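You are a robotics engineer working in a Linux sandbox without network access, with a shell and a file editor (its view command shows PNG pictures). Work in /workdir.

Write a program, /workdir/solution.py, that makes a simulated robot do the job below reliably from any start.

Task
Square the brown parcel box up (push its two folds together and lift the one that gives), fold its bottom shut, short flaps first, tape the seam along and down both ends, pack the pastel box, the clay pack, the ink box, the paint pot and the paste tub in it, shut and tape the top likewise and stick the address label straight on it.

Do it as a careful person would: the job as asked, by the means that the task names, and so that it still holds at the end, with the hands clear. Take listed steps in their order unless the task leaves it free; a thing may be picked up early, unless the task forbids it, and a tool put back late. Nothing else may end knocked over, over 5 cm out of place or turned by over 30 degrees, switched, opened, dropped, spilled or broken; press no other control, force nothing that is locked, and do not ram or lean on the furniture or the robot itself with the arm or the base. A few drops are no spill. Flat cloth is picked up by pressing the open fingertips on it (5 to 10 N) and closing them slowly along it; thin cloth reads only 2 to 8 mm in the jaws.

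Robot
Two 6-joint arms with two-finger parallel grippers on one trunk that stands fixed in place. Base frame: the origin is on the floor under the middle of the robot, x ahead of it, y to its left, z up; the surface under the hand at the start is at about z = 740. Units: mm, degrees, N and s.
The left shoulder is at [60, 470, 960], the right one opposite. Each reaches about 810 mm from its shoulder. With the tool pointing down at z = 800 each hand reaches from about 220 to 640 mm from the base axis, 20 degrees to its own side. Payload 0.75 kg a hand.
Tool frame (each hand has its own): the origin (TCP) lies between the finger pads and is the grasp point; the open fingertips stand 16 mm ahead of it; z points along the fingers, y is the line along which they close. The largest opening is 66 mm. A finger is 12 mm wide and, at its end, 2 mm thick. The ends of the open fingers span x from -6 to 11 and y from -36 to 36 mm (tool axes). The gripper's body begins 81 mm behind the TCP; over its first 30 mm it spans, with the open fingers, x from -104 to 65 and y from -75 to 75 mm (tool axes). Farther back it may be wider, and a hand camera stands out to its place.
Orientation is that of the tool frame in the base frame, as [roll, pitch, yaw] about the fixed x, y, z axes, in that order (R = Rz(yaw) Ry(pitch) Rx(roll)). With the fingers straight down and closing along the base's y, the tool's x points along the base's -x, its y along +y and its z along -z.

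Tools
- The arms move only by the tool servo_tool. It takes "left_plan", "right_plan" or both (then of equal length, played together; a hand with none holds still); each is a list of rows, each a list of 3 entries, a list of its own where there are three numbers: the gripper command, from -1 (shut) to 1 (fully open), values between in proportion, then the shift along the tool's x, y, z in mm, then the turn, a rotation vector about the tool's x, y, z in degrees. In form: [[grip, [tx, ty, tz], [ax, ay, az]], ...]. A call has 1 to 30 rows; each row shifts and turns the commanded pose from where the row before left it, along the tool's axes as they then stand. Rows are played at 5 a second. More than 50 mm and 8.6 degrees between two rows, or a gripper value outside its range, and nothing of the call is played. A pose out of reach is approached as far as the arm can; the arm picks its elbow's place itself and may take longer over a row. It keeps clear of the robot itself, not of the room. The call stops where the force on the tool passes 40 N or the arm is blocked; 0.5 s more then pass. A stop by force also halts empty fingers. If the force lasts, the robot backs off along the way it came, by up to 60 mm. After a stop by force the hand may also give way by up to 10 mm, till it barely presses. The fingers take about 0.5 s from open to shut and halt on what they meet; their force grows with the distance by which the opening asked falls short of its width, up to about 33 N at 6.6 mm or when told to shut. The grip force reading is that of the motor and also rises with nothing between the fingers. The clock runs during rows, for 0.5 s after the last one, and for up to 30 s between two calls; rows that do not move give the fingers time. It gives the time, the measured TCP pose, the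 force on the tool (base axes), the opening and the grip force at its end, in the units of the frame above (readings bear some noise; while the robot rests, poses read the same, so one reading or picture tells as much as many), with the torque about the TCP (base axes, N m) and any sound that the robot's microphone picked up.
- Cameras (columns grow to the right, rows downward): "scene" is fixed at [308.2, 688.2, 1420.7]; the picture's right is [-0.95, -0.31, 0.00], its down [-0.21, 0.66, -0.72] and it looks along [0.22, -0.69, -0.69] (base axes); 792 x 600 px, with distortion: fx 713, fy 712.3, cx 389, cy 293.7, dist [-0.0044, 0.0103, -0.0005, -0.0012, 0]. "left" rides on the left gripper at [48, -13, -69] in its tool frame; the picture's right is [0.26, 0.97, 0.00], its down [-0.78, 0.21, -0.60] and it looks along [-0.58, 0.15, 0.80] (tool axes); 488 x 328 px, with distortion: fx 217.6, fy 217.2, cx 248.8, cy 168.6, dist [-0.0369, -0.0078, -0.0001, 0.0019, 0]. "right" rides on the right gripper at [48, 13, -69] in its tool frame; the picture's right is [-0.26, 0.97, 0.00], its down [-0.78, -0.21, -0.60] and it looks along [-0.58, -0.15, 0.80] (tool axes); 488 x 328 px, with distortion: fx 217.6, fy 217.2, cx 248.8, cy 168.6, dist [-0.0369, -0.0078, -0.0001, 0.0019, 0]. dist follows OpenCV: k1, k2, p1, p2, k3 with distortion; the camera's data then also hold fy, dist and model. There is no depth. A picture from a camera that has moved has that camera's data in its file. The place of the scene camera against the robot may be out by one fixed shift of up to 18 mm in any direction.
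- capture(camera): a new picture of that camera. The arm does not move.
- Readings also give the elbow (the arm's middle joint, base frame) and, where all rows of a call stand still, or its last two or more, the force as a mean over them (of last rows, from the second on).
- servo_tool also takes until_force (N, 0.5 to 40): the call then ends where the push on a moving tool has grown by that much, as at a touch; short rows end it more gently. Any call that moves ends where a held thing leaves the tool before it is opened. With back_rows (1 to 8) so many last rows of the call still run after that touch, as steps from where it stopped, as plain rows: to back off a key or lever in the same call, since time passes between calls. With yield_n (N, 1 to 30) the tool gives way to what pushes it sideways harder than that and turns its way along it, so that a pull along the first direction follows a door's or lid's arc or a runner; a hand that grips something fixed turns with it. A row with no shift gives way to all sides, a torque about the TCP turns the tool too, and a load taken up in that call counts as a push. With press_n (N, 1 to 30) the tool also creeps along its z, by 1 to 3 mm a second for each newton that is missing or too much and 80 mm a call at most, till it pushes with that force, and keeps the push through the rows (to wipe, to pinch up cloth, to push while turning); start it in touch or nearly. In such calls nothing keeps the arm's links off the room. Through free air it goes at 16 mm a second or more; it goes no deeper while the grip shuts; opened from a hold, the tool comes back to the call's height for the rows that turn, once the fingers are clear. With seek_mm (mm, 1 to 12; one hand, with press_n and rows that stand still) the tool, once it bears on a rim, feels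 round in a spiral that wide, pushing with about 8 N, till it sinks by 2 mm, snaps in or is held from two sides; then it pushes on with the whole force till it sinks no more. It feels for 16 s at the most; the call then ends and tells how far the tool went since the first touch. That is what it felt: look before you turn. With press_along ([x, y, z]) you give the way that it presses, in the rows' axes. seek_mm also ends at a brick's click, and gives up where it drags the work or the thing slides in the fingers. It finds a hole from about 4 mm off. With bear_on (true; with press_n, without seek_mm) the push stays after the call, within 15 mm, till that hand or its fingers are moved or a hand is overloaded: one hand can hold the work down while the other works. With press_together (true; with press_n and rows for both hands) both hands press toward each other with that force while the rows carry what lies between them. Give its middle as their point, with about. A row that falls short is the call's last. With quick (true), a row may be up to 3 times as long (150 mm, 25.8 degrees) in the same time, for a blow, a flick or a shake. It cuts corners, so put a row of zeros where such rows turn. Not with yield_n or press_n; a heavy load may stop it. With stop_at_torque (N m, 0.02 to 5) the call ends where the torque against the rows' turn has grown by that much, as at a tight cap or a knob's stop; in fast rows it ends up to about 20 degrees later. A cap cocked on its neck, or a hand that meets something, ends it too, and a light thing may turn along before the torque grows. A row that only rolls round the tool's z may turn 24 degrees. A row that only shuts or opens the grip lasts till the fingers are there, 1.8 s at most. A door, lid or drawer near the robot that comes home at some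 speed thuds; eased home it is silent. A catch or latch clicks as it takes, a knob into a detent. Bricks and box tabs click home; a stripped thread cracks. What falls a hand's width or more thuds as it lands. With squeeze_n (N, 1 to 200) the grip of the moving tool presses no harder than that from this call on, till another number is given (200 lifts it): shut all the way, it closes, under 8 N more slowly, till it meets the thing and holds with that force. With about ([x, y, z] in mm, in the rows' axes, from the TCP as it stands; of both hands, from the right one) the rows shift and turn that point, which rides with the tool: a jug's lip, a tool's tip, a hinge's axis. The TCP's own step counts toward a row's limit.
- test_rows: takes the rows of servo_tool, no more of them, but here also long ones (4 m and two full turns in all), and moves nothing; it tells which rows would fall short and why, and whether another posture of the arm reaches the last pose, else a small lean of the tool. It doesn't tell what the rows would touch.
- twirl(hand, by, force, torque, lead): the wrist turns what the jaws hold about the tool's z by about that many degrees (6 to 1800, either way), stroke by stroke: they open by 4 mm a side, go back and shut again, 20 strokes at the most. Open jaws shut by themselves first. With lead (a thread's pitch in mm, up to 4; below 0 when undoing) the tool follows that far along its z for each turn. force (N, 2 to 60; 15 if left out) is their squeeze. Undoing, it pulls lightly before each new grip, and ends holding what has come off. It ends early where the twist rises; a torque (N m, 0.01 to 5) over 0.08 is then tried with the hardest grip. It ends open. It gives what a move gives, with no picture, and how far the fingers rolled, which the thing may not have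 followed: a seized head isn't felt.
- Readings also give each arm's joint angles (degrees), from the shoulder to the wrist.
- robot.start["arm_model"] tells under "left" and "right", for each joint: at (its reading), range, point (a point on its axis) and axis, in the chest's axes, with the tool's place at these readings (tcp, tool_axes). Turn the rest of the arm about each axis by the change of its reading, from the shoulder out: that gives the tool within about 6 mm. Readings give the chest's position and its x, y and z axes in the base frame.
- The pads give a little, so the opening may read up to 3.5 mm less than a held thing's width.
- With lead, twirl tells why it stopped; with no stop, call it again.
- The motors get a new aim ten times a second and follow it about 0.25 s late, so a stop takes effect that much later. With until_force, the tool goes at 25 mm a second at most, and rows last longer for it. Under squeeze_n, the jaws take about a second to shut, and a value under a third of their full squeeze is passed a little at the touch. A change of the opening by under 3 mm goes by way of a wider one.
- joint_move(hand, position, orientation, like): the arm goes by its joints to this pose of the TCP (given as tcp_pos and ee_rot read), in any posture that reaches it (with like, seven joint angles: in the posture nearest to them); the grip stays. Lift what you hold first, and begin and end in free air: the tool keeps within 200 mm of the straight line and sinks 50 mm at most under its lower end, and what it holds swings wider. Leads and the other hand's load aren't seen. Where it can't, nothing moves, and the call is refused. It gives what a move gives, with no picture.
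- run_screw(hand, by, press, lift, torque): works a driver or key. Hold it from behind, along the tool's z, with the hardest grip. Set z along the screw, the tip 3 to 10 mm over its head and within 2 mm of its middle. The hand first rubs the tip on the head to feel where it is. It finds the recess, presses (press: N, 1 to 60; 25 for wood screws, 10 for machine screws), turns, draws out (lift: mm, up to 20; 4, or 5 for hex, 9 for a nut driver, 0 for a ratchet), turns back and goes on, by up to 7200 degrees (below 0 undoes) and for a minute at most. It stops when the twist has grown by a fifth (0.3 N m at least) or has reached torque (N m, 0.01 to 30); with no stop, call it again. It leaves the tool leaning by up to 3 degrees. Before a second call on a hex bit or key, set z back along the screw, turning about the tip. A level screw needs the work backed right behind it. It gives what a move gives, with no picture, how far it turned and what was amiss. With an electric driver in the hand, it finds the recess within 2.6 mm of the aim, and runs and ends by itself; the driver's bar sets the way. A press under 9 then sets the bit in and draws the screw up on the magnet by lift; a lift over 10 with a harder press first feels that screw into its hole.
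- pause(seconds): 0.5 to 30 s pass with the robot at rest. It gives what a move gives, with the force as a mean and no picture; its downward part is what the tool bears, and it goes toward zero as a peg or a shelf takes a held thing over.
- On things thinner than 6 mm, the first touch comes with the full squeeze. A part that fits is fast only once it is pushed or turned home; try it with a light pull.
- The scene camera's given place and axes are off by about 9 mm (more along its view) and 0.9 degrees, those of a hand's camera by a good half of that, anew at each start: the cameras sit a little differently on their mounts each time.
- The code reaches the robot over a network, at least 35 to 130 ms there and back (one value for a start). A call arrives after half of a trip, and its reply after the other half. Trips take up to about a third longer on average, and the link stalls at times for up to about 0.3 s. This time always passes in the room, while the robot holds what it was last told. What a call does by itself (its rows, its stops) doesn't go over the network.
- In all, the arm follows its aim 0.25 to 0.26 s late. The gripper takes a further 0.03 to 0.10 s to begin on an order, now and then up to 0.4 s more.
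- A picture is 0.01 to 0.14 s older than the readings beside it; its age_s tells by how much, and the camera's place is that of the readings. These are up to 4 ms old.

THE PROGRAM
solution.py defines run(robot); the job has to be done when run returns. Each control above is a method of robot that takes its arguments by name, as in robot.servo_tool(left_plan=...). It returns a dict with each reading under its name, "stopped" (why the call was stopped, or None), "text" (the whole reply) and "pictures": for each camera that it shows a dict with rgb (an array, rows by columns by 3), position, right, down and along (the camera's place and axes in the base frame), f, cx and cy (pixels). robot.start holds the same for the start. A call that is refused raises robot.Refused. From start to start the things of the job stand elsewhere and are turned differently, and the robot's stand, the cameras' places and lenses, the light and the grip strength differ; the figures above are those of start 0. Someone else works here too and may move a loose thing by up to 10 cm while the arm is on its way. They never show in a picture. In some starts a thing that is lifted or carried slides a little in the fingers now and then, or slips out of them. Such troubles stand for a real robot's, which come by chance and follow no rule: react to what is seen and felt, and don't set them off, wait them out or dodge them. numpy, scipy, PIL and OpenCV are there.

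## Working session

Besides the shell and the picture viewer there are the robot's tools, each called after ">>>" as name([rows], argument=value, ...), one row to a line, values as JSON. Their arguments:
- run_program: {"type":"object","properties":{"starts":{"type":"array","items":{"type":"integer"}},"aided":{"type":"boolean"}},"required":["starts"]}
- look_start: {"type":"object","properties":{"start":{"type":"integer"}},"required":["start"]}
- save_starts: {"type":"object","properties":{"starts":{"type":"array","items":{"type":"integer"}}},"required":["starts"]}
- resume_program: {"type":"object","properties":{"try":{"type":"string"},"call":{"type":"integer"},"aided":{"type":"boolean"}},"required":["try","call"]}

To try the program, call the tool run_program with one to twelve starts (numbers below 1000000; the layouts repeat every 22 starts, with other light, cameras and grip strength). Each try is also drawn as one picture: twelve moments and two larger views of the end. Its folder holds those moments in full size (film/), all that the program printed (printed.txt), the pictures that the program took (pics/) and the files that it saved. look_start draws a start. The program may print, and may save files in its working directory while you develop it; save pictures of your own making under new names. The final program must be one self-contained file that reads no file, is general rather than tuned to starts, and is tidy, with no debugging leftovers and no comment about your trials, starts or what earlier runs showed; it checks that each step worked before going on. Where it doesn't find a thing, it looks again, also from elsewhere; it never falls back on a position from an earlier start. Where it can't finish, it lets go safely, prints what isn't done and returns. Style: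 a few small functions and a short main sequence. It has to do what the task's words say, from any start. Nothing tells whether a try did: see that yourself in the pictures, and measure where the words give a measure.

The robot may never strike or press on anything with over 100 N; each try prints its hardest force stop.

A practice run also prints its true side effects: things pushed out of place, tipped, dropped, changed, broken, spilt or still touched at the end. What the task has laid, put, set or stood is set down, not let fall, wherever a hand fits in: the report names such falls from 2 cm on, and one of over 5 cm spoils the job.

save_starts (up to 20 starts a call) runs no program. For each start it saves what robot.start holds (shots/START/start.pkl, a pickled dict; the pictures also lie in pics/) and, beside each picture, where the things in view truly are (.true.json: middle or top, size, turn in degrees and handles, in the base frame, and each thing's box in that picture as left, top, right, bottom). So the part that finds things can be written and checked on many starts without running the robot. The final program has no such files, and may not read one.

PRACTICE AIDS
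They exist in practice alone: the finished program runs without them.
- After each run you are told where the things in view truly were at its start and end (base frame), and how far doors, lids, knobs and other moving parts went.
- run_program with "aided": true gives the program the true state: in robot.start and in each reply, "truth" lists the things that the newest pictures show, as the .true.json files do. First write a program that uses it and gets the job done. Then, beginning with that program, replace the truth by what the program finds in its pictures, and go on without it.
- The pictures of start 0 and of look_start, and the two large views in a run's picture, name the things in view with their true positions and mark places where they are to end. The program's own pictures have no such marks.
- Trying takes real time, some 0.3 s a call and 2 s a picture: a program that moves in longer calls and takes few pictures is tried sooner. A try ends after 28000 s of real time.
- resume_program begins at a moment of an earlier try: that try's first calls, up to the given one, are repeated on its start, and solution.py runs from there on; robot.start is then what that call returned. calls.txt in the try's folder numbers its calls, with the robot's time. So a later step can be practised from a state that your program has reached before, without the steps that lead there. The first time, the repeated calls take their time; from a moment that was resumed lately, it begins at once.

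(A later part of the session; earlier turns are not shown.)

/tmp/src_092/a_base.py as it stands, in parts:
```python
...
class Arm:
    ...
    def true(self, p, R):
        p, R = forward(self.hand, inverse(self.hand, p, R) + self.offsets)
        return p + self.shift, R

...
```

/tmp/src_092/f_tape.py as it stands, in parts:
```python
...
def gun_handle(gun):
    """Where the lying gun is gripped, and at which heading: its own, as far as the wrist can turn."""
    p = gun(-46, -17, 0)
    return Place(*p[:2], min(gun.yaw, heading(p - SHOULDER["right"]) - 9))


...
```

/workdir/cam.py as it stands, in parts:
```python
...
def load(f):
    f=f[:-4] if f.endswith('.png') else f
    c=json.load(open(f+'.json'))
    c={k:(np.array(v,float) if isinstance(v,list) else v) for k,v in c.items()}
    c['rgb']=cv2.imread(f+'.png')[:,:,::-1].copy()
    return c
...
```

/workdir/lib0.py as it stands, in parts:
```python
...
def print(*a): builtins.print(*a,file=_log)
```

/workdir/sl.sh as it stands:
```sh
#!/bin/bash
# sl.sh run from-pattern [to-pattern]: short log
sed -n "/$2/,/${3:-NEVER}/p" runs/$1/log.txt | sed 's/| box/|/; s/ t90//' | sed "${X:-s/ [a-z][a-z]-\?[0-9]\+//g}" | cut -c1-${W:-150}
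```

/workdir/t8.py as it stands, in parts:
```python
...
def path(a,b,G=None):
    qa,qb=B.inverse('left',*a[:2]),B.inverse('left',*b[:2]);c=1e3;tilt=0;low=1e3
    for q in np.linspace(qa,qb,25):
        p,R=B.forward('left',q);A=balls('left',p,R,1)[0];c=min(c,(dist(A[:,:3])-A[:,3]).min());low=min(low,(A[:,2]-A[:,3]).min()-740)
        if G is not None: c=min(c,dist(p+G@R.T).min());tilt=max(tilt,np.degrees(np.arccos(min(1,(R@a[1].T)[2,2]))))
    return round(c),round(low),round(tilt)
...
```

```bash
cd /workdir && ls runs | tail -20; head -30 runs/093_start36/log.txt | cut -c1-170; X='s/zz//' W=170 ./sl.sh 094_start58 "== open_up" | head -40
```

```text
092_start54
092_start57
092_start58
092_start61
092_start62
092_start64
093_start13
093_start17
093_start35
093_start36
093_start39
093_start52
093_start57
093_start58
093_start61
093_start62
094_start57
094_start58
094_start61
094_start62
== survey #0 real 0
 fit black #1 left ok q0.46 n48 s11 x[] errNone 0.1s
 fit black #2 right ok q0.46 n48 s12 x[] errNone 0.1s
#3 survey:3 t2 l:[320 330 1029] e[0 0 5] F[4 -1 1] w66 r:[320 -331 1028] e[0 -1 4] F[4 1 1] w66 | box[465 25 742] y-90 t0
#4 look:2 t8 r:[468 -397 964] e[0 2 2] F[0 0 3] w66 | box[465 25 742] y-90 t0
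 fit GUN #6 right ok q0.69 n35 s17 x[496.4 -327.4 -2.3] err[0.4 12.6 -2.3] 0.1s
#7 look:2 t16 l:[353 58 979] e[2 1 4] F[-1 1 2] w66 r:[362 -259 925] e[0 2 2] F[0 1 1] w66 | box[465 25 742] y-90 t0
#8 look:2 t18 l:[377 44 952] e[2 1 3] F[-1 1 2] w66 r:[375 -242 951] e[0 2 2] F[0 0 2] w66 | box[465 25 742] y-90 t0
#12 look:2 t22 l:[470 0 945] e[-2 -1 4] F[-4 3 0] w66 r:[472 -200 945] e[1 1 4] F[-3 -1 0] w66
#16 look:2 t30 l:[440 12 958] e[2 2 1] F[4 -4 0] w66 r:[442 -208 965] e[0 -1 1] F[5 2 0] w66
#17 look:2 t33 l:[429 10 982] e[1 0 2] F[4 -4 -1] w66 r:[428 -211 982] e[1 1 3] F[5 1 1] w66
 fit FLAT_BOX #19 left ok q0.46 n90 s19 x[462.2 -125. 4.7] err[-2.8 -150. 4.7] 0.3s
 fit FLAT_BOX #20 right ok q0.42 n76 s12 x[462.1 -128.1 3.1] err[-2.9 -153.1 3.1] 0.1s
 fit FLAT_BOX #10 left ok q0.43 n81 s14 x[462.5 -129.8 3. ] err[-2.5 -154.8 3. ] 0.1s
 fit FLAT_BOX #11 right ok q0.43 n73 s13 x[461.5 -129.9 3. ] err[-3.5 -154.9 3. ] 0.1s
 fit FLAT_BOX #14 left ok q0.38 n85 s11 x[462.1 -130.4 2.8] err[-2.9 -155.4 2.8] 0.1s
 fit FLAT_BOX #15 right ok q0.41 n73 s12 x[462.7 -130.9 2.8] err[-2.3 -155.9 2.8] 0.1s
== make_room #20 real 55
#21 slide_flat:5 t42 l:[408 -48 888] e[1 -1 2] F[-4 7 -1] w0 r:[452 -304 885] e[0 1 2] F[-4 -1 -1] w0
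#22 slide_flat:5 t43 l:[400 -54 871] e[1 0 1] F[-4 7 0] w0 r:[454 -330 872] e[1 1 2] F[-4 -1 0] w0
#23 slide_flat:6 t45 l:[400 -54 759] e[1 0 2] F[1 0 1] w0 r:[463 -327 785] e[10 4 22] F[-10 -3 34] w0
 TEXT [('left_joint angles' [57.4 53.1 0.0 62.5 -1.8 43.2 111.7]) ('right_joint angles' [13.8 25.7 0.0 107.1 14.4 40.6 -83.2])]
#24 slide_flat:7 t46 l:[400 -53 756] e[0 0 0] F[-2 1 0] w0 r:[465 -327 786] e[0 0 0] F[0 1 1] w0
 PRINT Letting go to look again: stopped in row 1 (right hand): the force on the tool passed its limit at 40 N (the readings are from after the stop); the commanded pose 
#25 release:1 t47 r:[465 -328 787] e[1 -1 1] F[1 1 -3] w20
#26 release:2 t48 r:[463 -332 816] e[-1 0 0] F[0 1 -3] w20
#27 let_go:7 t50 r:[465 -334 1007] e[1 -2 -2] F[2 1 -3] w20
#28 release:1 t52 l:[400 -53 756] e[0 0 0] F[1 1 -2] w20
#29 release:2 t53 l:[395 -46 792] e[2 -1 8] F[5 -6 -2] w20
#30 let_go:7 t55 l:[392 -47 1018] e[-1 -1 8] F[-4 8 -3] w20
```

```bash
cd /workdir && cat src/b_vision.py; grep "fit FLAT" runs/093_start36/log.txt | tail -8 | cut -c1-120; grep -h "fit FLAT" runs/09[0-4]*/log.txt | awk '{print $6}' | sort | uniq -c | tr '\n' ' '
```

```text
# ---------------------------------------------------------------- seeing

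def ramp(value, low, high):
    return np.clip((value - low) / (high - low), 0, 1)


# How much a pixel is of a colour, from log(red / green), log(green / blue) and its relative brightness.
COLOURS = {
    "purple": lambda a, b, light: ramp(b, -.1, -.35) * ramp(a, 0, .15),
    "green": lambda a, b, light: ramp(a, -.15, -.45) * ramp(b, .12, .3),
    "red": lambda a, b, light: ramp(a - b, .1, .5) * ramp(a, .35, .6) * ramp(b, -.3, -.1),
    "yellow": lambda a, b, light: ramp(b - a, .3, .6) * ramp(a, -.05, .1),
    "orange": lambda a, b, light: ramp(b, .5, .8) * ramp(a, .25, .4),
    "white": lambda a, b, light: ramp(a + b, .65, .4) * ramp(light, .5, .9),
    "black": lambda a, b, light: ramp(light, .42, .2),
    "dark": lambda a, b, light: ramp(np.log(light), -.5, -1.3),
}
PRINTED = ("purple", "green", "dark")


def fingers(p, R, width, length=1):
    """The two fingers as wedges, length times 36 mm back from their tips."""
    tips = np.array([(x, y, FINGERTIP) for x in (7.5, -2) for y in (.4, 2.2)])
    roots = np.array([(x, y, -20) for x in (16, -12.3) for y in (2.7, 14.7)])
    wedge = np.vstack([tips, tips + length * (roots - tips)]) + width / 2 * Y
    return [p + wedge * (1, side, 1) @ R.T for side in (-1, 1)]


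class View:
    """One undistorted picture, with the camera's place and maps of its edges."""

    def __init__(self, picture, camera):
        self.camera = camera
        self.f, self.c = vec(picture["f"], picture["fy"]), vec(picture["cx"], picture["cy"])
        K = np.array([[self.f[0], 0, self.c[0]], [0, self.f[1], self.c[1]], [0, 0, 1]])
        self.rgb = cv2.undistort(np.asarray(picture["rgb"]), K, vec(*picture["dist"]))
        self.eye = vec(*picture["position"])
        self.R = np.array([picture["right"], picture["down"], picture["along"]], float).T
        self.fix = np.zeros(6)      # shift and turn from the camera's given place to its true one
        self.log = np.log(self.rgb.astype(np.float32) + 8)
        self.covered = np.ones(self.rgb.shape[:2], np.uint8)
        self.covered[4:-4, 4:-4] = 0
        self.maps = {}

    def local(self, points, fix=None):
        fix = self.fix if fix is None else fix
        return (points - self.eye - fix[:3]) @ turn(fix[3:]) @ self.R

    def pixels(self, local):
        return local[..., :2] / np.maximum(local[..., 2:], 5) * self.f + self.c

    def ground(self, pixel, z):
        ray = turn(self.fix[3:]) @ self.R @ np.append((pixel - self.c) / self.f, 1)
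        eye = self.eye + self.fix[:3]
        return eye + ray * (z - eye[2]) / min(ray[2], -.05)

    def cover(self, pixels):
        hull = cv2.convexHull(np.clip(pixels, -3000, 3000).astype(np.int32))
        cv2.fillConvexPoly(self.covered, hull, 1)
        cv2.polylines(self.covered, [hull], True, 1, 10)

    def blobs(self, colour, z, centre, within):
        """Where the largest patches of a colour lie, if they are at height z."""
        patches = ((self.mask(colour) > .5) & (self.covered == 0)).astype(np.uint8)
        _, _, stats, middles = cv2.connectedComponentsWithStats(cv2.morphologyEx(patches, cv2.MORPH_CLOSE, np.ones((5, 5))))
        spots = [self.ground(middles[k], z)[:2] for k in 1 + np.argsort(-stats[1:, 4]) if stats[k, 4] > 100]
        return [spot for spot in spots if np.hypot(*(spot - centre[:2])) < within][:3]

    def colours(self, points):
        """Logarithms of red, green and blue at these points; not a number where they are hidden."""
        at = cell(self.covered, self.pixels(self.local(np.array(points))))
        return np.where(self.covered[at][:, None], np.nan, cv2.blur(self.log, (3, 3))[at])

    def mask(self, colour):
        red, green, blue = cv2.split(cv2.GaussianBlur(self.log, (0, 0), .8))
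        light = np.exp(np.maximum(red, np.maximum(green, blue)))
        mask = COLOURS[colour](red - green, green - blue, light / float(np.percentile(light[::4, ::4], 85))).astype(np.float32)
        letter = cv2.getStructuringElement(cv2.MORPH_ELLIPSE, (11, 11))
        return cv2.morphologyEx(mask, cv2.MORPH_CLOSE, letter) if colour in PRINTED else mask

    def edges(self, colour):
        """Edge strength every 15 degrees: of a colour's border, or with no colour of any step or dark line."""
        if colour not in self.maps:
            grey, blind = cv2.transform(self.log, np.ones((1, 3)) / 3), self.covered > 0
            image = self.mask(colour) if colour else cv2.transform(self.log, np.array([[1 / 3] * 3, [2, 0, -2], [3, -3, 0]]))
            slopes = [cv2.Sobel(cv2.GaussianBlur(image, (0, 0), .7), -1, *way, scale=.33) for way in ((1, 0), (0, 1))]
            bends = [cv2.Sobel(cv2.GaussianBlur(grey, (0, 0), .7), -1, *way, scale=.8) for way in ((2, 0), (1, 1), (0, 2))]
            maps = []
            for angle in range(0, 180, 15):
                c, s = cos(angle), sin(angle)
                line = np.zeros((11, 11), np.float32)
                line[tuple(np.rint(5 + np.outer((s, c), np.arange(-5, 6) / max(abs(s), abs(c)))).astype(int))] = 1 / 11
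                edge = cv2.filter2D(cv2.addWeighted(slopes[0], -s, slopes[1], c, 0), -1, line)
                if not colour:
                    valley = cv2.filter2D(s * s * bends[0] - 2 * s * c * bends[1] + c * c * bends[2], -1, line)
                    edge = np.maximum(np.sqrt(cv2.transform(edge * edge, np.ones((1, 3)))), valley)
                maps.append(edge)
            if colour:
                maps, half = [np.maximum(side * edge, 0) for side in (1, -1) for edge in maps], .35
            else:
                maps, half = [np.maximum(edge - .6 * maps[k - 6], 0) for k, edge in enumerate(maps)], .09
                robot = (self.mask("black") > .1) & (self.log[..., 0] - self.log[..., 2] < .35)
                robot = cv2.morphologyEx(robot.astype(np.uint8), cv2.MORPH_OPEN, np.ones((9, 9)))
                blind |= cv2.dilate(robot, np.ones((9, 9))) > 0
            self.maps[colour] = np.array([edge / (edge + half) * ~blind for edge in maps]), blind
        return self.maps[colour]


# A model gives convex groups of points for some numbers; their outlines are what is matched.
Model = namedtuple("Model", "groups colour chance good")
Match = namedtuple("Match", "x cov score quality seen")


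def outline(view, groups, fix):
    """Weights that cut the visible outlines into short pieces: pieces = weights @ all points."""
    points, rows, first = view.local(np.vstack(groups), fix), [], 0
    pick = np.eye(len(points))
    for group in groups:
        own = np.arange(first, first + len(group))
        first += len(group)
        ring = own if len(own) <= 4 else own[cv2.convexHull(view.pixels(points[own]).astype(np.float32),
                                                            returnPoints=False).ravel()]
        for i, j in zip(ring, np.roll(ring, -1)[:len(ring) - (len(ring) == 2)]):
            size = .06 * np.linalg.norm(points[i] + points[j]) / 2
            cuts = np.linspace(0, 1, 1 + max(1, round(np.linalg.norm(points[i] - points[j]) / size)))[:, None]
            cuts = pick[i] * (1 - cuts) + pick[j] * cuts
            rows += zip(cuts, cuts[1:])
    weights = np.array(rows)
    middles = weights.mean(1) @ points
    keep = middles[:, 2] > 25
    for quad in (view.local(group, fix) for group in groups if len(group) == 4):
        a, b = quad[1] - quad[0], quad[3] - quad[0]
        axes = np.linalg.inv([a, b, unit(np.cross(a, b))])
        eye, ends = -quad[0] @ axes, (middles - quad[0]) @ axes
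        behind = ends[:, 2] * np.sign(eye[2]) < -2.5
        through = eye + (ends - eye) * (abs(eye[2]) / (abs(eye[2]) + np.abs(ends[:, 2:])))
        keep &= ~(behind & (np.abs(through[:, :2] - .5) < .505).all(1))
    return weights[keep]


def linearise(view, model, x, weights):
    """The pieces in the camera's axes, and how they move with the model's and the camera's numbers."""
    def pieces(x):
        return weights @ view.local(np.vstack(model.groups(*x[:-6])), x[-6:])
    base = pieces(x)
    return base, np.array([pieces(x + .05 * e) - base for e in np.eye(len(x))]) / .05


def directions(view, pieces, maps):
    along = np.diff(view.pixels(pieces), axis=1)[:, 0] + 1e-9
    bins = np.rint(np.degrees(np.arctan2(along[:, 1], along[:, 0])) / 15).astype(int) % len(maps)
    return bins, along[:, ::-1] * (-1, 1) / np.linalg.norm(along, axis=1)[:, None]


def cell(image, pixels):
    rows, columns = image.shape[-2:]
    pixels = np.rint(pixels).astype(np.int32)
    return np.clip(pixels[..., 1], 0, rows - 1), np.clip(pixels[..., 0], 0, columns - 1)


def polish(view, model, x, mean, cov):
    """Draw the outline onto the nearest edges, weighed against what was known before."""
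    maps, blind = view.edges(model.colour)
    known = np.linalg.inv(cov)
    for round_, radius in enumerate((8, 6, 4, 3, 2, 2)):
        if round_ % 3 == 0:
            weights = outline(view, model.groups(*x[:-6]), x[-6:])
            if len(weights) < 4:
                return Match(x, cov, -1, 0, 0)
        pieces, slopes = linearise(view, model, x, weights)
        bins, normals = directions(view, pieces, maps)
        middles, steps = view.pixels(pieces.mean(1)), np.arange(-radius, radius + .1, .5)
        J = ((view.pixels(pieces.mean(1) + .05 * slopes.mean(2)) - middles) * normals).sum(2).T / .05
        probe = middles[:, None] + steps[:, None] * normals[:, None]
        strength = map_coordinates(maps, [bins[:, None] + 0 * steps, probe[..., 1], probe[..., 0]], order=1)
        pull = strength ** 4 * np.exp(-1.5 * (steps / radius) ** 2) + 1e-9
        pull *= np.abs(steps - steps[pull.argmax(1), None]) <= 1.5
        offset, seen = pull @ steps / pull.sum(1), ~blind[cell(blind, middles)]
        trust = seen * ramp(strength.max(1), .15, .55) ** 2 / (1 + (2.5 * offset / radius) ** 2) / max(1.5, radius / 2) ** 2
        information = known + J.T * trust @ J
        x = x + np.linalg.solve(information, J.T @ (trust * offset) + known @ (mean - x))
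    on_edge = strength[seen][:, np.abs(steps) <= 1].max(1)
    score = (on_edge - model.chance).sum() - .1 * (x - mean) @ known @ (x - mean)
    return Match(x, np.linalg.inv(information), score, on_edge.sum() / max(seen.sum(), 1), seen.sum())


def match(view, model, means, cov):
    """The best fit of a model near any of the means (its own numbers, then the camera's six)."""
    maps, blind = view.edges(model.colour)
    wide = np.array([((cv2.blur(cv2.dilate(edge, np.ones((5, 5))), (5, 5)) - model.chance) * ~blind)[::2, ::2] for edge in maps])
    draws = np.random.default_rng(0).normal(size=(2000, len(cov))) * np.linspace(0, 1, 2000)[:, None] ** .2
    steps, starts = draws @ np.linalg.cholesky(cov).T, []
    for mean in means:
        weights = outline(view, model.groups(*mean[:-6]), mean[-6:])
        pieces, slopes = linearise(view, model, mean, weights[::1 + len(weights) // 110])
        middles = np.concatenate([view.pixels(pieces.mean(1) + np.tensordot(some, slopes.mean(2), 1)).astype(np.float32)
                                  for some in np.split(steps, 50)])
        scores = wide[(directions(view, pieces, maps)[0], *cell(wide, middles / 2))].sum(1) - .1 * (draws ** 2).sum(1)
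        for _ in range(4 if len(pieces) else 0):
            best = scores.argmax()
            starts.append((scores[best] * len(weights) / len(pieces), mean + steps[best], mean))
            scores[np.abs(middles[:, ::5] - middles[best, ::5]).mean((1, 2)) < 3] = -np.inf
    starts = sorted(starts, key=lambda start: -start[0])[:5]
    fits = [(polish(view, model, x, mean, cov), mean) for _, x, mean in starts]
    return max(fits, key=lambda fit: fit[0].score, default=(Match(means[0], cov, -1, 0, 0), means[0]))


# What is learnt about each arm (joint offsets, shift of its foot, shift and turn of its camera) and the scene camera.
ARM_DOUBT = (.5, .7, .7, 2, 2, 2, 7, 7, 7, 3, 3, 3, .35, .35, .35)
SLOTS = {"left": slice(0, 15), "right": slice(15, 30), "scene": slice(30, 36)}
PLAY = np.diag(vec(1, 1, 1, .25, .25, .25) ** 2)


class Eyes:
    """Finds things in pictures, and learns from each find where the arms and cameras truly are."""

    def __init__(self, arms):
        self.arms = arms
        self.state, self.cov = np.zeros(36), np.diag(vec(*ARM_DOUBT, *ARM_DOUBT, 12, 12, 12, .6, .6, .6) ** 2)
        for hand in HANDS:
            p = vec(420, -SIDE[hand] * 120, 850)
            link = np.zeros((3, 36))
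            link[:, SLOTS[hand]][:, :9] = np.hstack([jacobian(hand, inverse(hand, p, DOWN), p)[:3], np.eye(3)])
            self.cov = np.linalg.inv(np.linalg.inv(self.cov) + link.T @ link / 5 ** 2)

    def snap(self, camera, cover=True):
        view = View(self.arms.robot.capture(camera=camera)["pictures"][camera], camera)
        link = np.eye(6)
        if camera in HANDS:
            p, R = self.arms.read(camera)
            link = np.hstack([jacobian(camera, inverse(camera, p, R), view.eye), np.eye(6, 3), block_diag(R, R)])
            mount = block_diag(R, R) @ self.state[SLOTS[camera]][9:]
            for finger in fingers(p, R, self.arms.width(camera), 2.1) if cover else ():
                view.cover(view.pixels(view.local(finger, mount)))
        view.link = np.zeros((6, 36))
        view.link[:, SLOTS[camera]] = link
        view.fix, view.play = view.link @ self.state[:36], PLAY
        return view

    def learn_mount(self, hand):
        """Where the camera sits on the hand, from where it shows the open fingers."""
        view = self.snap(hand, cover=False)
        view.link[:, SLOTS[hand]][:, :9] = 0
        view.play = PLAY / 100
        shape = fingers(*self.arms.read(hand), self.arms.width(hand))
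        return self.fit(view, Model(lambda: shape, "black", .2, .36), [()], ()) is not None

    def believe(self, state, cov):
        self.state, self.cov = state.copy(), cov
        for hand, arm in self.arms.arm.items():
            arm.offsets, arm.shift = np.split(state[SLOTS[hand]][:9].copy(), [6])

    def forget(self, doubt=()):
        """Drop the thing last followed, and make room for another with this doubt."""
        self.state = np.append(self.state[:36], np.zeros(len(doubt)))
        self.cov = block_diag(self.cov[:36, :36], *np.square(doubt))

    def fit(self, view, model, guesses=None, doubt=None, least=12):
        """Find a model near one of the guesses, or with none the thing last found. Gives its numbers or None."""
        if guesses is not None:
            self.forget(doubt)
        count = len(self.state) - 36
        link = np.roll(block_diag(view.link, np.eye(count)), count, axis=0)
        cov = link @ self.cov @ link.T + block_diag(np.zeros((count, count)), view.play)
        means = [np.append(guess, view.link @ self.state[:36]) for guess in ([self.state[36:]] if guesses is None else guesses)]
        if not means:
            return None
        found, mean = match(view, model, means, cov)
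        self.last = found
        if found.quality < model.good or found.seen < least:
            return None
        gain = self.cov @ link.T @ np.linalg.inv(cov)
        self.state[36:] = mean[:-6]
        self.believe(self.state + gain @ (found.x - mean), self.cov - gain @ (cov - found.cov) @ gain.T)
        view.fix = found.x[-6:]
        return self.state[36:].copy()

    def locate(self, views, model, guesses, doubt, agree=2, least=12):
        """Find a model in at least so many of the views. Gives its numbers or None."""
        state, cov = self.state, self.cov
        for first in views[:len(views) - agree + 1]:
            if self.fit(first, model, guesses(first) if callable(guesses) else guesses, doubt, least) is not None:
                if 1 + sum(self.fit(view, model) is not None for view in views if view is not first) >= agree:
                    return self.state[36:].copy()
            self.believe(state, cov)
        return None
 fit FLAT_BOX #10 left ok q0.43 n81 s14 x[462.5 -129.8 3. ] err[-2.5 -154.8 3. ] 0.1s
 fit FLAT_BOX #11 right ok q0.43 n73 s13 x[461.5 -129.9 3. ] err[-3.5 -154.9 3. ] 0.1s
 fit FLAT_BOX #14 left ok q0.38 n85 s11 x[462.1 -130.4 2.8] err[-2.9 -155.4 2.8] 0.1s
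 fit FLAT_BOX #15 right ok q0.41 n73 s12 x[462.7 -130.9 2.8] err[-2.3 -155.9 2.8] 0.1s
 fit FLAT_BOX #34 left ok q0.45 n85 s16 x[457.9 25.9 3. ] err[-7.1 0.9 3. ] 0.3s
 fit FLAT_BOX #35 right ok q0.53 n87 s23 x[459. 28.3 2.1] err[-6. 3.3 2.1] 0.1s
 fit FLAT_BOX #52 left ok q0.48 n86 s19 x[468.2 15.1 -2.3] err[3.2 -9.9 -2.3] 0.3s
 fit FLAT_BOX #53 right ok q0.51 n85 s22 x[468.1 16.4 -2.6] err[3.1 -8.6 -2.6] 0.1s
      1 q0.38       1 q0.41       1 q0.42       2 q0.43       3 q0.45      11 q0.46       8 q0.47      12 q0.48      15 q0.49      14 q0.50      13 q0.51      26 q0.52      45 q0.53      31 q0.54      47 q0.55      36 q0.56      31 q0.57      10 q0.58      10 q0.59       9 q0.60       2 q0.61       1 q0.62       2 q0.63       1 q0.64 
```

```bash
cd /workdir && python3 -c "
import cv2,numpy as np
ims=[cv2.imread(f'runs/093_start36/ov/{n}_FLAT_BOX.jpg') for n in ('019','020','010','015')]
cv2.imwrite('/tmp/m.png',np.vstack([np.hstack(ims[:2]),np.hstack(ims[2:])]))"; grep -n "crack\|NOTE\|fit LY" runs/094_start58/log.txt | head -42 | sed 's/| box/|/' | cut -c1-170
```

```text
19:#21 crack_open:4 t44 l:[456 132 890] e[1 0 2] F[-4 4 -1] w0 r:[455 -237 901] e[0 1 2] F[-2 -2 0] w0 |[465 25 742] y-90 t0
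20:#22 crack_open:4 t46 l:[451 160 873] e[1 -2 3] F[-3 3 -1] w0 r:[459 -257 874] e[1 1 1] F[-5 -2 0] w0 |[465 25 742] y-90 t0
21:#23 crack_open:5 t48 l:[452 161 762] e[1 0 2] F[1 -1 2] w0 r:[459 -256 765] e[1 2 3] F[1 1 2] w0 |[465 25 742] y-90 t0
22:#24 crack_open:6 t49 l:[451 161 760] e[1 0 0] F[0 -2 1] w0 r:[458 -257 762] e[-1 1 -1] F[1 0 2] w0 |[465 25 742] y-90 t0
23:#25 crack_open:6 t50 r:[458 -259 761] e[0 0 -1] F[3 1 -3] w0 |[465 25 742] y-90 t0
24:#26 crack_open:7 t52 l:[451 162 740] e[0 1 7] F[-10 10 18] w0 r:[459 -249 745] e[0 9 6] F[-5 0 13] w0 |[465 25 742] y-90 t0
25:#27 crack_open:9 t54 r:[460 -250 751] e[1 1 0] F[-5 -1 1] w0 |[465 25 742] y-90 t0
26:#28 crack_open:11 t56 r:[464 -229 749] e[7 -9 -1] F[-4 -4 2] w0 |[465 38 742] y-89 t0
27: NOTE height 0.035913347542077645 3.965019387541588
28:#29 crack_open:16 t57 r:[454 -215 754] e[-3 14 2] F[5 3 -3] w0 l:[460 160 741] e[3 -3 3] F[-3 4 7] w0 |[465 34 742] y-90 t0
29:#30 crack_open:16 t58 r:[451 -210 760] e[-6 18 3] F[4 1 -3] w0 l:[458 156 740] e[1 -7 3] F[-3 6 7] w0 |[465 30 742] y-90 t0
30:#31 crack_open:16 t59 r:[449 -206 764] e[-8 22 3] F[4 1 -3] w0 l:[455 150 741] e[-3 -13 3] F[-4 4 5] w0 |[464 24 742] y-89 t0
31:#32 crack_open:16 t60 r:[447 -202 767] e[-11 25 4] F[2 2 -4] w0 l:[451 144 741] e[-6 -19 3] F[0 0 2] w0 |[463 19 742] y-88 t0
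32:#33 crack_open:16 t60 r:[446 -198 772] e[-11 30 6] F[4 2 -4] w0 l:[449 141 741] e[-8 -22 3] F[-2 2 1] w0 |[462 16 742] y-88 t0
33:#34 crack_open:16 t61 r:[443 -194 774] e[-15 33 5] F[2 0 -4] w0 l:[446 137 741] e[-11 -26 3] F[-3 2 3] w0 |[462 13 742] y-87 t0
34:#35 crack_open:16 t62 r:[441 -190 777] e[-16 37 5] F[0 0 -3] w0 l:[444 131 742] e[-14 -31 4] F[0 0 1] w0 |[460 7 742] y-86 t0
35:#36 crack_open:16 t63 r:[440 -184 782] e[-18 42 7] F[0 0 -4] w0 l:[440 127 742] e[-17 -36 4] F[-1 2 1] w0 |[457 2 742] y-85 t0
36: NOTE RESULT 13 4.5 11.5 2.0
37:#37 crack_open:19 t66 r:[459 -256 773] e[1 2 1] F[3 2 -2] w0 l:[450 144 740] e[-8 -19 3] F[-4 -4 6] w0 |[457 2 742] y-85 t0
38:#38 crack_open:20 t68 l:[451 162 771] e[1 0 1] F[4 -3 -2] w0 |[457 2 742] y-85 t0
39:#39 crack_open:5 t69 l:[451 163 762] e[1 2 2] F[-4 2 0] w0 r:[460 -257 763] e[2 1 1] F[1 0 2] w0 |[457 2 742] y-85 t0
40:#40 crack_open:6 t70 l:[450 161 759] e[0 0 -1] F[-4 3 2] w0 r:[458 -257 761] e[0 1 -1] F[0 0 1] w0 |[457 2 742] y-85 t0
41:#41 crack_open:6 t71 r:[457 -258 762] e[-1 0 -1] F[4 0 -2] w0 |[457 2 742] y-85 t0
42:#42 crack_open:7 t73 l:[453 160 740] e[3 -2 7] F[-9 10 14] w0 r:[459 -258 747] e[0 0 9] F[-8 -4 19] w0 |[457 3 746] y-85 t2
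43:#43 crack_open:9 t75 r:[459 -250 753] e[1 0 0] F[-4 -2 1] w0 |[457 7 743] y-84 t0
44:#44 crack_open:11 t77 r:[458 -220 752] e[1 0 1] F[-3 -2 2] w0 |[457 11 744] y-84 t1
45: NOTE height 0.17797117587815592 5.383801257033156
46:#45 crack_open:16 t78 r:[454 -204 758] e[-4 15 4] F[2 3 -3] w0 l:[453 157 740] e[1 -2 3] F[-4 7 8] w0 |[457 13 742] y-85 t0
47:#46 crack_open:16 t79 r:[451 -200 764] e[-6 19 5] F[2 2 -3] w0 l:[452 153 741] e[0 -6 3] F[-3 4 2] w0 |[457 13 742] y-85 t0
48:#47 crack_open:16 t80 r:[449 -196 767] e[-8 23 4] F[1 0 -3] w0 l:[444 141 740] e[-9 -18 3] F[-4 3 2] w0 |[457 13 742] y-85 t0
49:#48 crack_open:16 t81 r:[448 -192 771] e[-10 27 6] F[2 1 -3] w0 l:[442 137 741] e[-10 -22 4] F[-3 2 2] w0 |[457 12 742] y-84 t0
50:#49 crack_open:16 t82 r:[446 -188 774] e[-12 30 6] F[1 0 -3] w0 l:[440 133 741] e[-12 -26 4] F[-4 2 0] w0 |[457 9 742] y-84 t0
51:#50 crack_open:16 t82 r:[444 -184 778] e[-14 34 6] F[-1 -1 -4] w0 l:[439 129 742] e[-14 -30 5] F[-2 3 1] w0 |[457 5 742] y-84 t0
52:#51 crack_open:16 t83 r:[443 -180 781] e[-15 37 7] F[1 0 -2] w0 l:[436 125 743] e[-16 -34 5] F[-3 2 2] w0 |[456 1 742] y-83 t0
53:#52 crack_open:16 t84 r:[440 -174 785] e[-17 43 8] F[1 0 -4] w0 l:[434 119 743] e[-18 -40 6] F[0 1 0] w0 |[455 -5 742] y-82 t0
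54: NOTE RESULT 10 4.5 11.5 2.0
55:#53 crack_open:19 t87 r:[458 -256 772] e[-1 2 0] F[4 1 -3] w0 l:[456 153 740] e[3 -6 3] F[1 0 0] w0 |[455 -5 742] y-82 t0
56:#54 crack_open:20 t90 l:[452 161 770] e[2 -1 0] F[6 -3 -3] w0 |[455 -5 742] y-82 t0
57:#55 crack_open:5 t91 l:[452 163 760] e[2 1 0] F[6 -3 -2] w0 r:[458 -257 763] e[0 1 1] F[1 0 2] w0 |[455 -5 742] y-82 t0
58:#56 crack_open:6 t92 l:[451 161 760] e[0 0 0] F[5 -3 -3] w0 |[455 -5 742] y-82 t0
59:#57 crack_open:6 t93 r:[459 -257 763] e[0 1 1] F[-3 -1 1] w0 |[455 -5 742] y-82 t0
60:#58 crack_open:7 t95 l:[448 162 741] e[-2 1 8] F[-11 10 18] w0 r:[463 -256 748] e[5 2 10] F[-9 -6 19] w0 |[455 -5 746] y-82 t2
```

View /tmp/m.png

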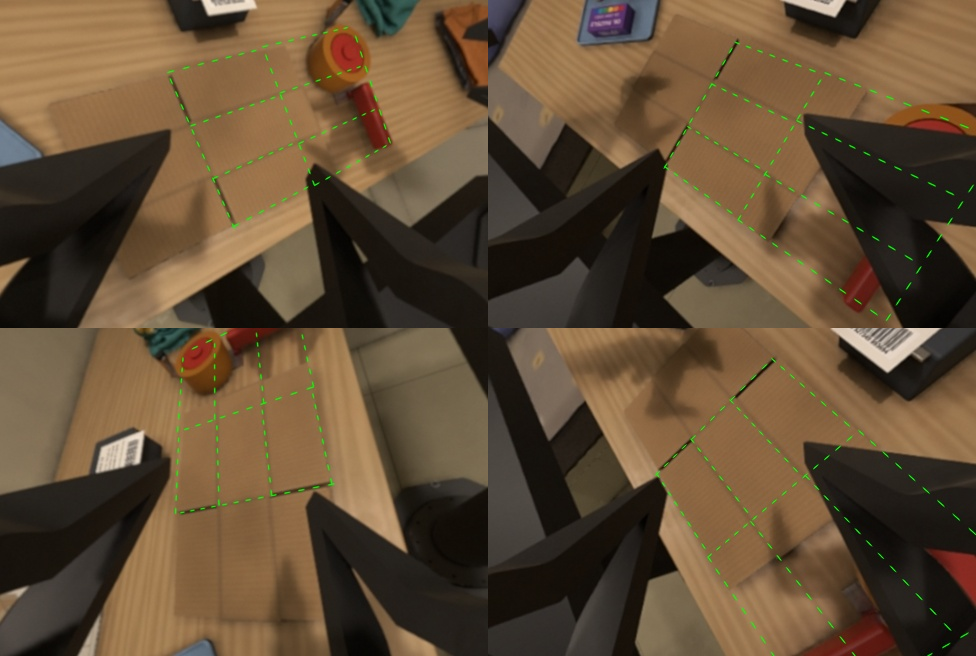

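```bash
cd /workdir && cat > t17.py <<'E'
import sys,glob,pickle,os
os.environ['NOMALLOC']='1'
import dev,numpy as np
B=dev.B
for d in sys.argv[1:]:
    o=d[-10:]
    g0=None
    for st in ('make_room','tape_bottom','turn_over','pack','tape_top','label'):
        f=f'{d}/{st}.pkl'
        if not os.path.exists(f): continue
        n,T,s=pickle.load(open(f,'rb'));g=T['red tape gun'];p=np.r_[g['centre'][:2],g['yaw']]
        if g0 is None: g0=p;o+=f' start{np.round(p)} clip{B.gun_handle(s["gun"]).yaw-s["gun"].yaw:.0f}'
        elif st in('pack','label'): o+=f' | {np.round(np.r_[B.Rz(-g0[2])[:2,:2]@(p-g0)[:2],(p-g0)[2]])} est{np.round(s["gun"].pose)}'
    print(o)
E
python3 t17.py runs/092_*; python3 - <<'E'
import json,glob,numpy as np
o=[]
for n in range(22):
    T={}
    for f in glob.glob(f'/workdir/shots/{n}/pics/*.true.json'):
        T.update({t['name']:t for t in json.load(open(f))['things']})
    b=T.get('brown parcel box');g=T.get('red tape gun')
    if b and g: o.append(f"{n}:b{np.round(b['centre'][:2]).astype(int)}{b['yaw']+90:.0f} g{np.round(g['centre'][:2]).astype(int)}{g['yaw']:.0f}")
print('; '.join(o))
E
grep "return_gun" runs/092_start47/log.txt | cut -c1-110; grep -B1 -A8 "left the tool" runs/092_start64/log.txt | cut -c1-130 | head -24
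```

```text
92_start45 start[ 542. -387.  -16.] clip0
92_start47 start[ 453. -524.    6.] clip-18 | [ 17. -20. -26.] est[ 454. -518.    7.] | [ 24. -19. -26.] est[ 472. -536.  -20.]
92_start48 start[ 508. -420.    5.] clip-8 | [ 3. -3. -8.] est[ 504. -421.    4.] | [ 3. -0. -8.] est[ 507. -423.   -4.]
92_start51 start[ 559. -371.    0.] clip0
92_start52 start[ 473. -349.    7.] clip-7 | [ 0.  1. -2.] est[ 472. -352.    7.] | [-0. -1. -2.] est[ 472. -351.    5.]
92_start53 start[ 477. -424.    5.] clip-4 | [ 2. -2. -9.] est[ 468. -425.    4.]
92_start54 start[ 496. -440.    0.] clip-14 | [ 2. -1. -7.] est[ 499. -437.    1.] | [ 5.  1. -8.] est[ 501. -439.   -7.]
92_start57 start[ 496. -390.    0.] clip0
92_start58 start[ 496. -340.    0.] clip0 | [24. -5. -5.] est[ 513. -336.   -3.]
92_start61 start[ 439. -495.   -1.] clip-9
92_start62 start[ 489. -474.   10.] clip-24 | [  1. -14. -23.] est[ 484. -478.    9.] | [ -4.  -9. -23.] est[ 485. -491.  -14.]
92_start64 start[ 501. -338.    2.] clip0 | [9. 2. 1.] est[ 500. -337.    4.]

#194 return_gun:2 t373 F[-1 0 -2] w22 RO[436 -366 -34] ld[0 0 0] gun[324 -351 42] foot-85 t43
#195 return_gun:3 t374 F[-2 0 2] w22 RO[449 -359 -132] ld[0 0 0] gun[336 -345 -57] foot-183 t42
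#196 return_gun:5 t378 r:[411 -534 753] e[4 5 1] F[-5 1 14] w22 | box[444 -8 866] y146 t90 bb90 fb90 rb90
#197 return_gun:6 t380 r:[411 -534 753] e[4 5 2] F[-1 0 1] w66 | box[444 -8 866] y146 t90 bb90 fb90 rb90
#198 return_gun:8 t382 r:[381 -527 951] e[2 1 1] F[0 -1 -2] w66 | box[444 -8 866] y146 t90 bb90 fb90 rb90
#520 return_gun:2 t931 F[-2 0 -5] w22 RO[458 -379 70] ld[0 0 0] gun[348 -364 142] foot36 t32
#521 return_gun:3 t932 F[0 0 -2] w22 RO[465 -377 -35] ld[0 0 0] gun[356 -360 37] foot-70 t32
#522 return_gun:5 t936 r:[420 -530 750] e[0 4 -1] F[0 0 1] w22 | box[439 1 787] y-32 t90 ft90 lb90 lt90 lw89
#523 return_gun:6 t937 r:[420 -529 750] e[0 5 -2] F[0 0 1] w66 | box[439 1 787] y-32 t90 ft90 lb90 lt90 lw89
#524 return_gun:8 t939 r:[391 -524 948] e[0 0 -1] F[0 1 -3] w66 | box[439 1 787] y-32 t90 fb90 ft90 lb90 lt90 
#461 return_gun:5 t849 r:[468 -349 811] e[0 0 0] F[-1 0 -2] w0 | box[445 13 787] y-31 t90 bb90 bt90 rb90 rt90 rw89
 PRINT Letting go to look again: stopped in row 11 (right hand): the held thing left the tool; the commanded pose is now the measu
#462 return_gun:2 t851 r:[480 -355 998] e[0 -1 9] F[-2 0 -3] w0 | box[445 13 787] y-31 t90 bt90 lt90 lw89 rt90
#463 return_gun:3 t852 r:[493 -352 893] e[3 0 9] F[1 1 2] w0 | box[445 13 787] y-31 t90 bt90 rb90 rt90 rw89
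 TEXT [('left_joint angles' [10.8 -3.6 0.0 115.4 44.0 77.6 -134.2]) ('right_joint angles' [18.7 22.7 0.0 115.7 -14.0 22.1 -156.2])
#464 return_gun:5 t857 r:[485 -349 789] e[0 0 0] F[0 0 0] w0 | box[445 13 787] y-31 t90 bb90 bt90 rb90 rt90 rw89
#465 return_gun:2 t859 r:[480 -357 988] e[1 -4 0] F[0 0 -2] w0 | box[445 13 787] y-31 t90 bt90 lt90 lw89 rt90
#466 return_gun:3 t860 r:[490 -355 884] e[1 -3 0] F[0 0 2] w0 | box[445 13 787] y-31 t90 bt90 rb90 rt90 rw89
 TEXT [('left_joint angles' [10.8 -3.6 0.0 115.4 43.9 77.6 -134.2]) ('right_joint angles' [18.6 22.3 0.0 116.2 -11.6 22.8 -158.5])
#467 return_gun:5 t864 r:[479 -349 789] e[0 0 0] F[0 1 2] w0 | box[445 13 787] y-31 t90 bb90 bt90 rb90 rt90 rw89
--
#473 return_gun:5 t878 r:[479 -347 784] e[0 0 0] F[0 0 3] w0 | box[445 13 787] y-31 t90 bb90 bt90 rb90 rt90 rw89
EXC Trouble('stopped in row 11 (right hand): the held thing left the tool; the commanded pose is now the measured one') ['tape_top
```

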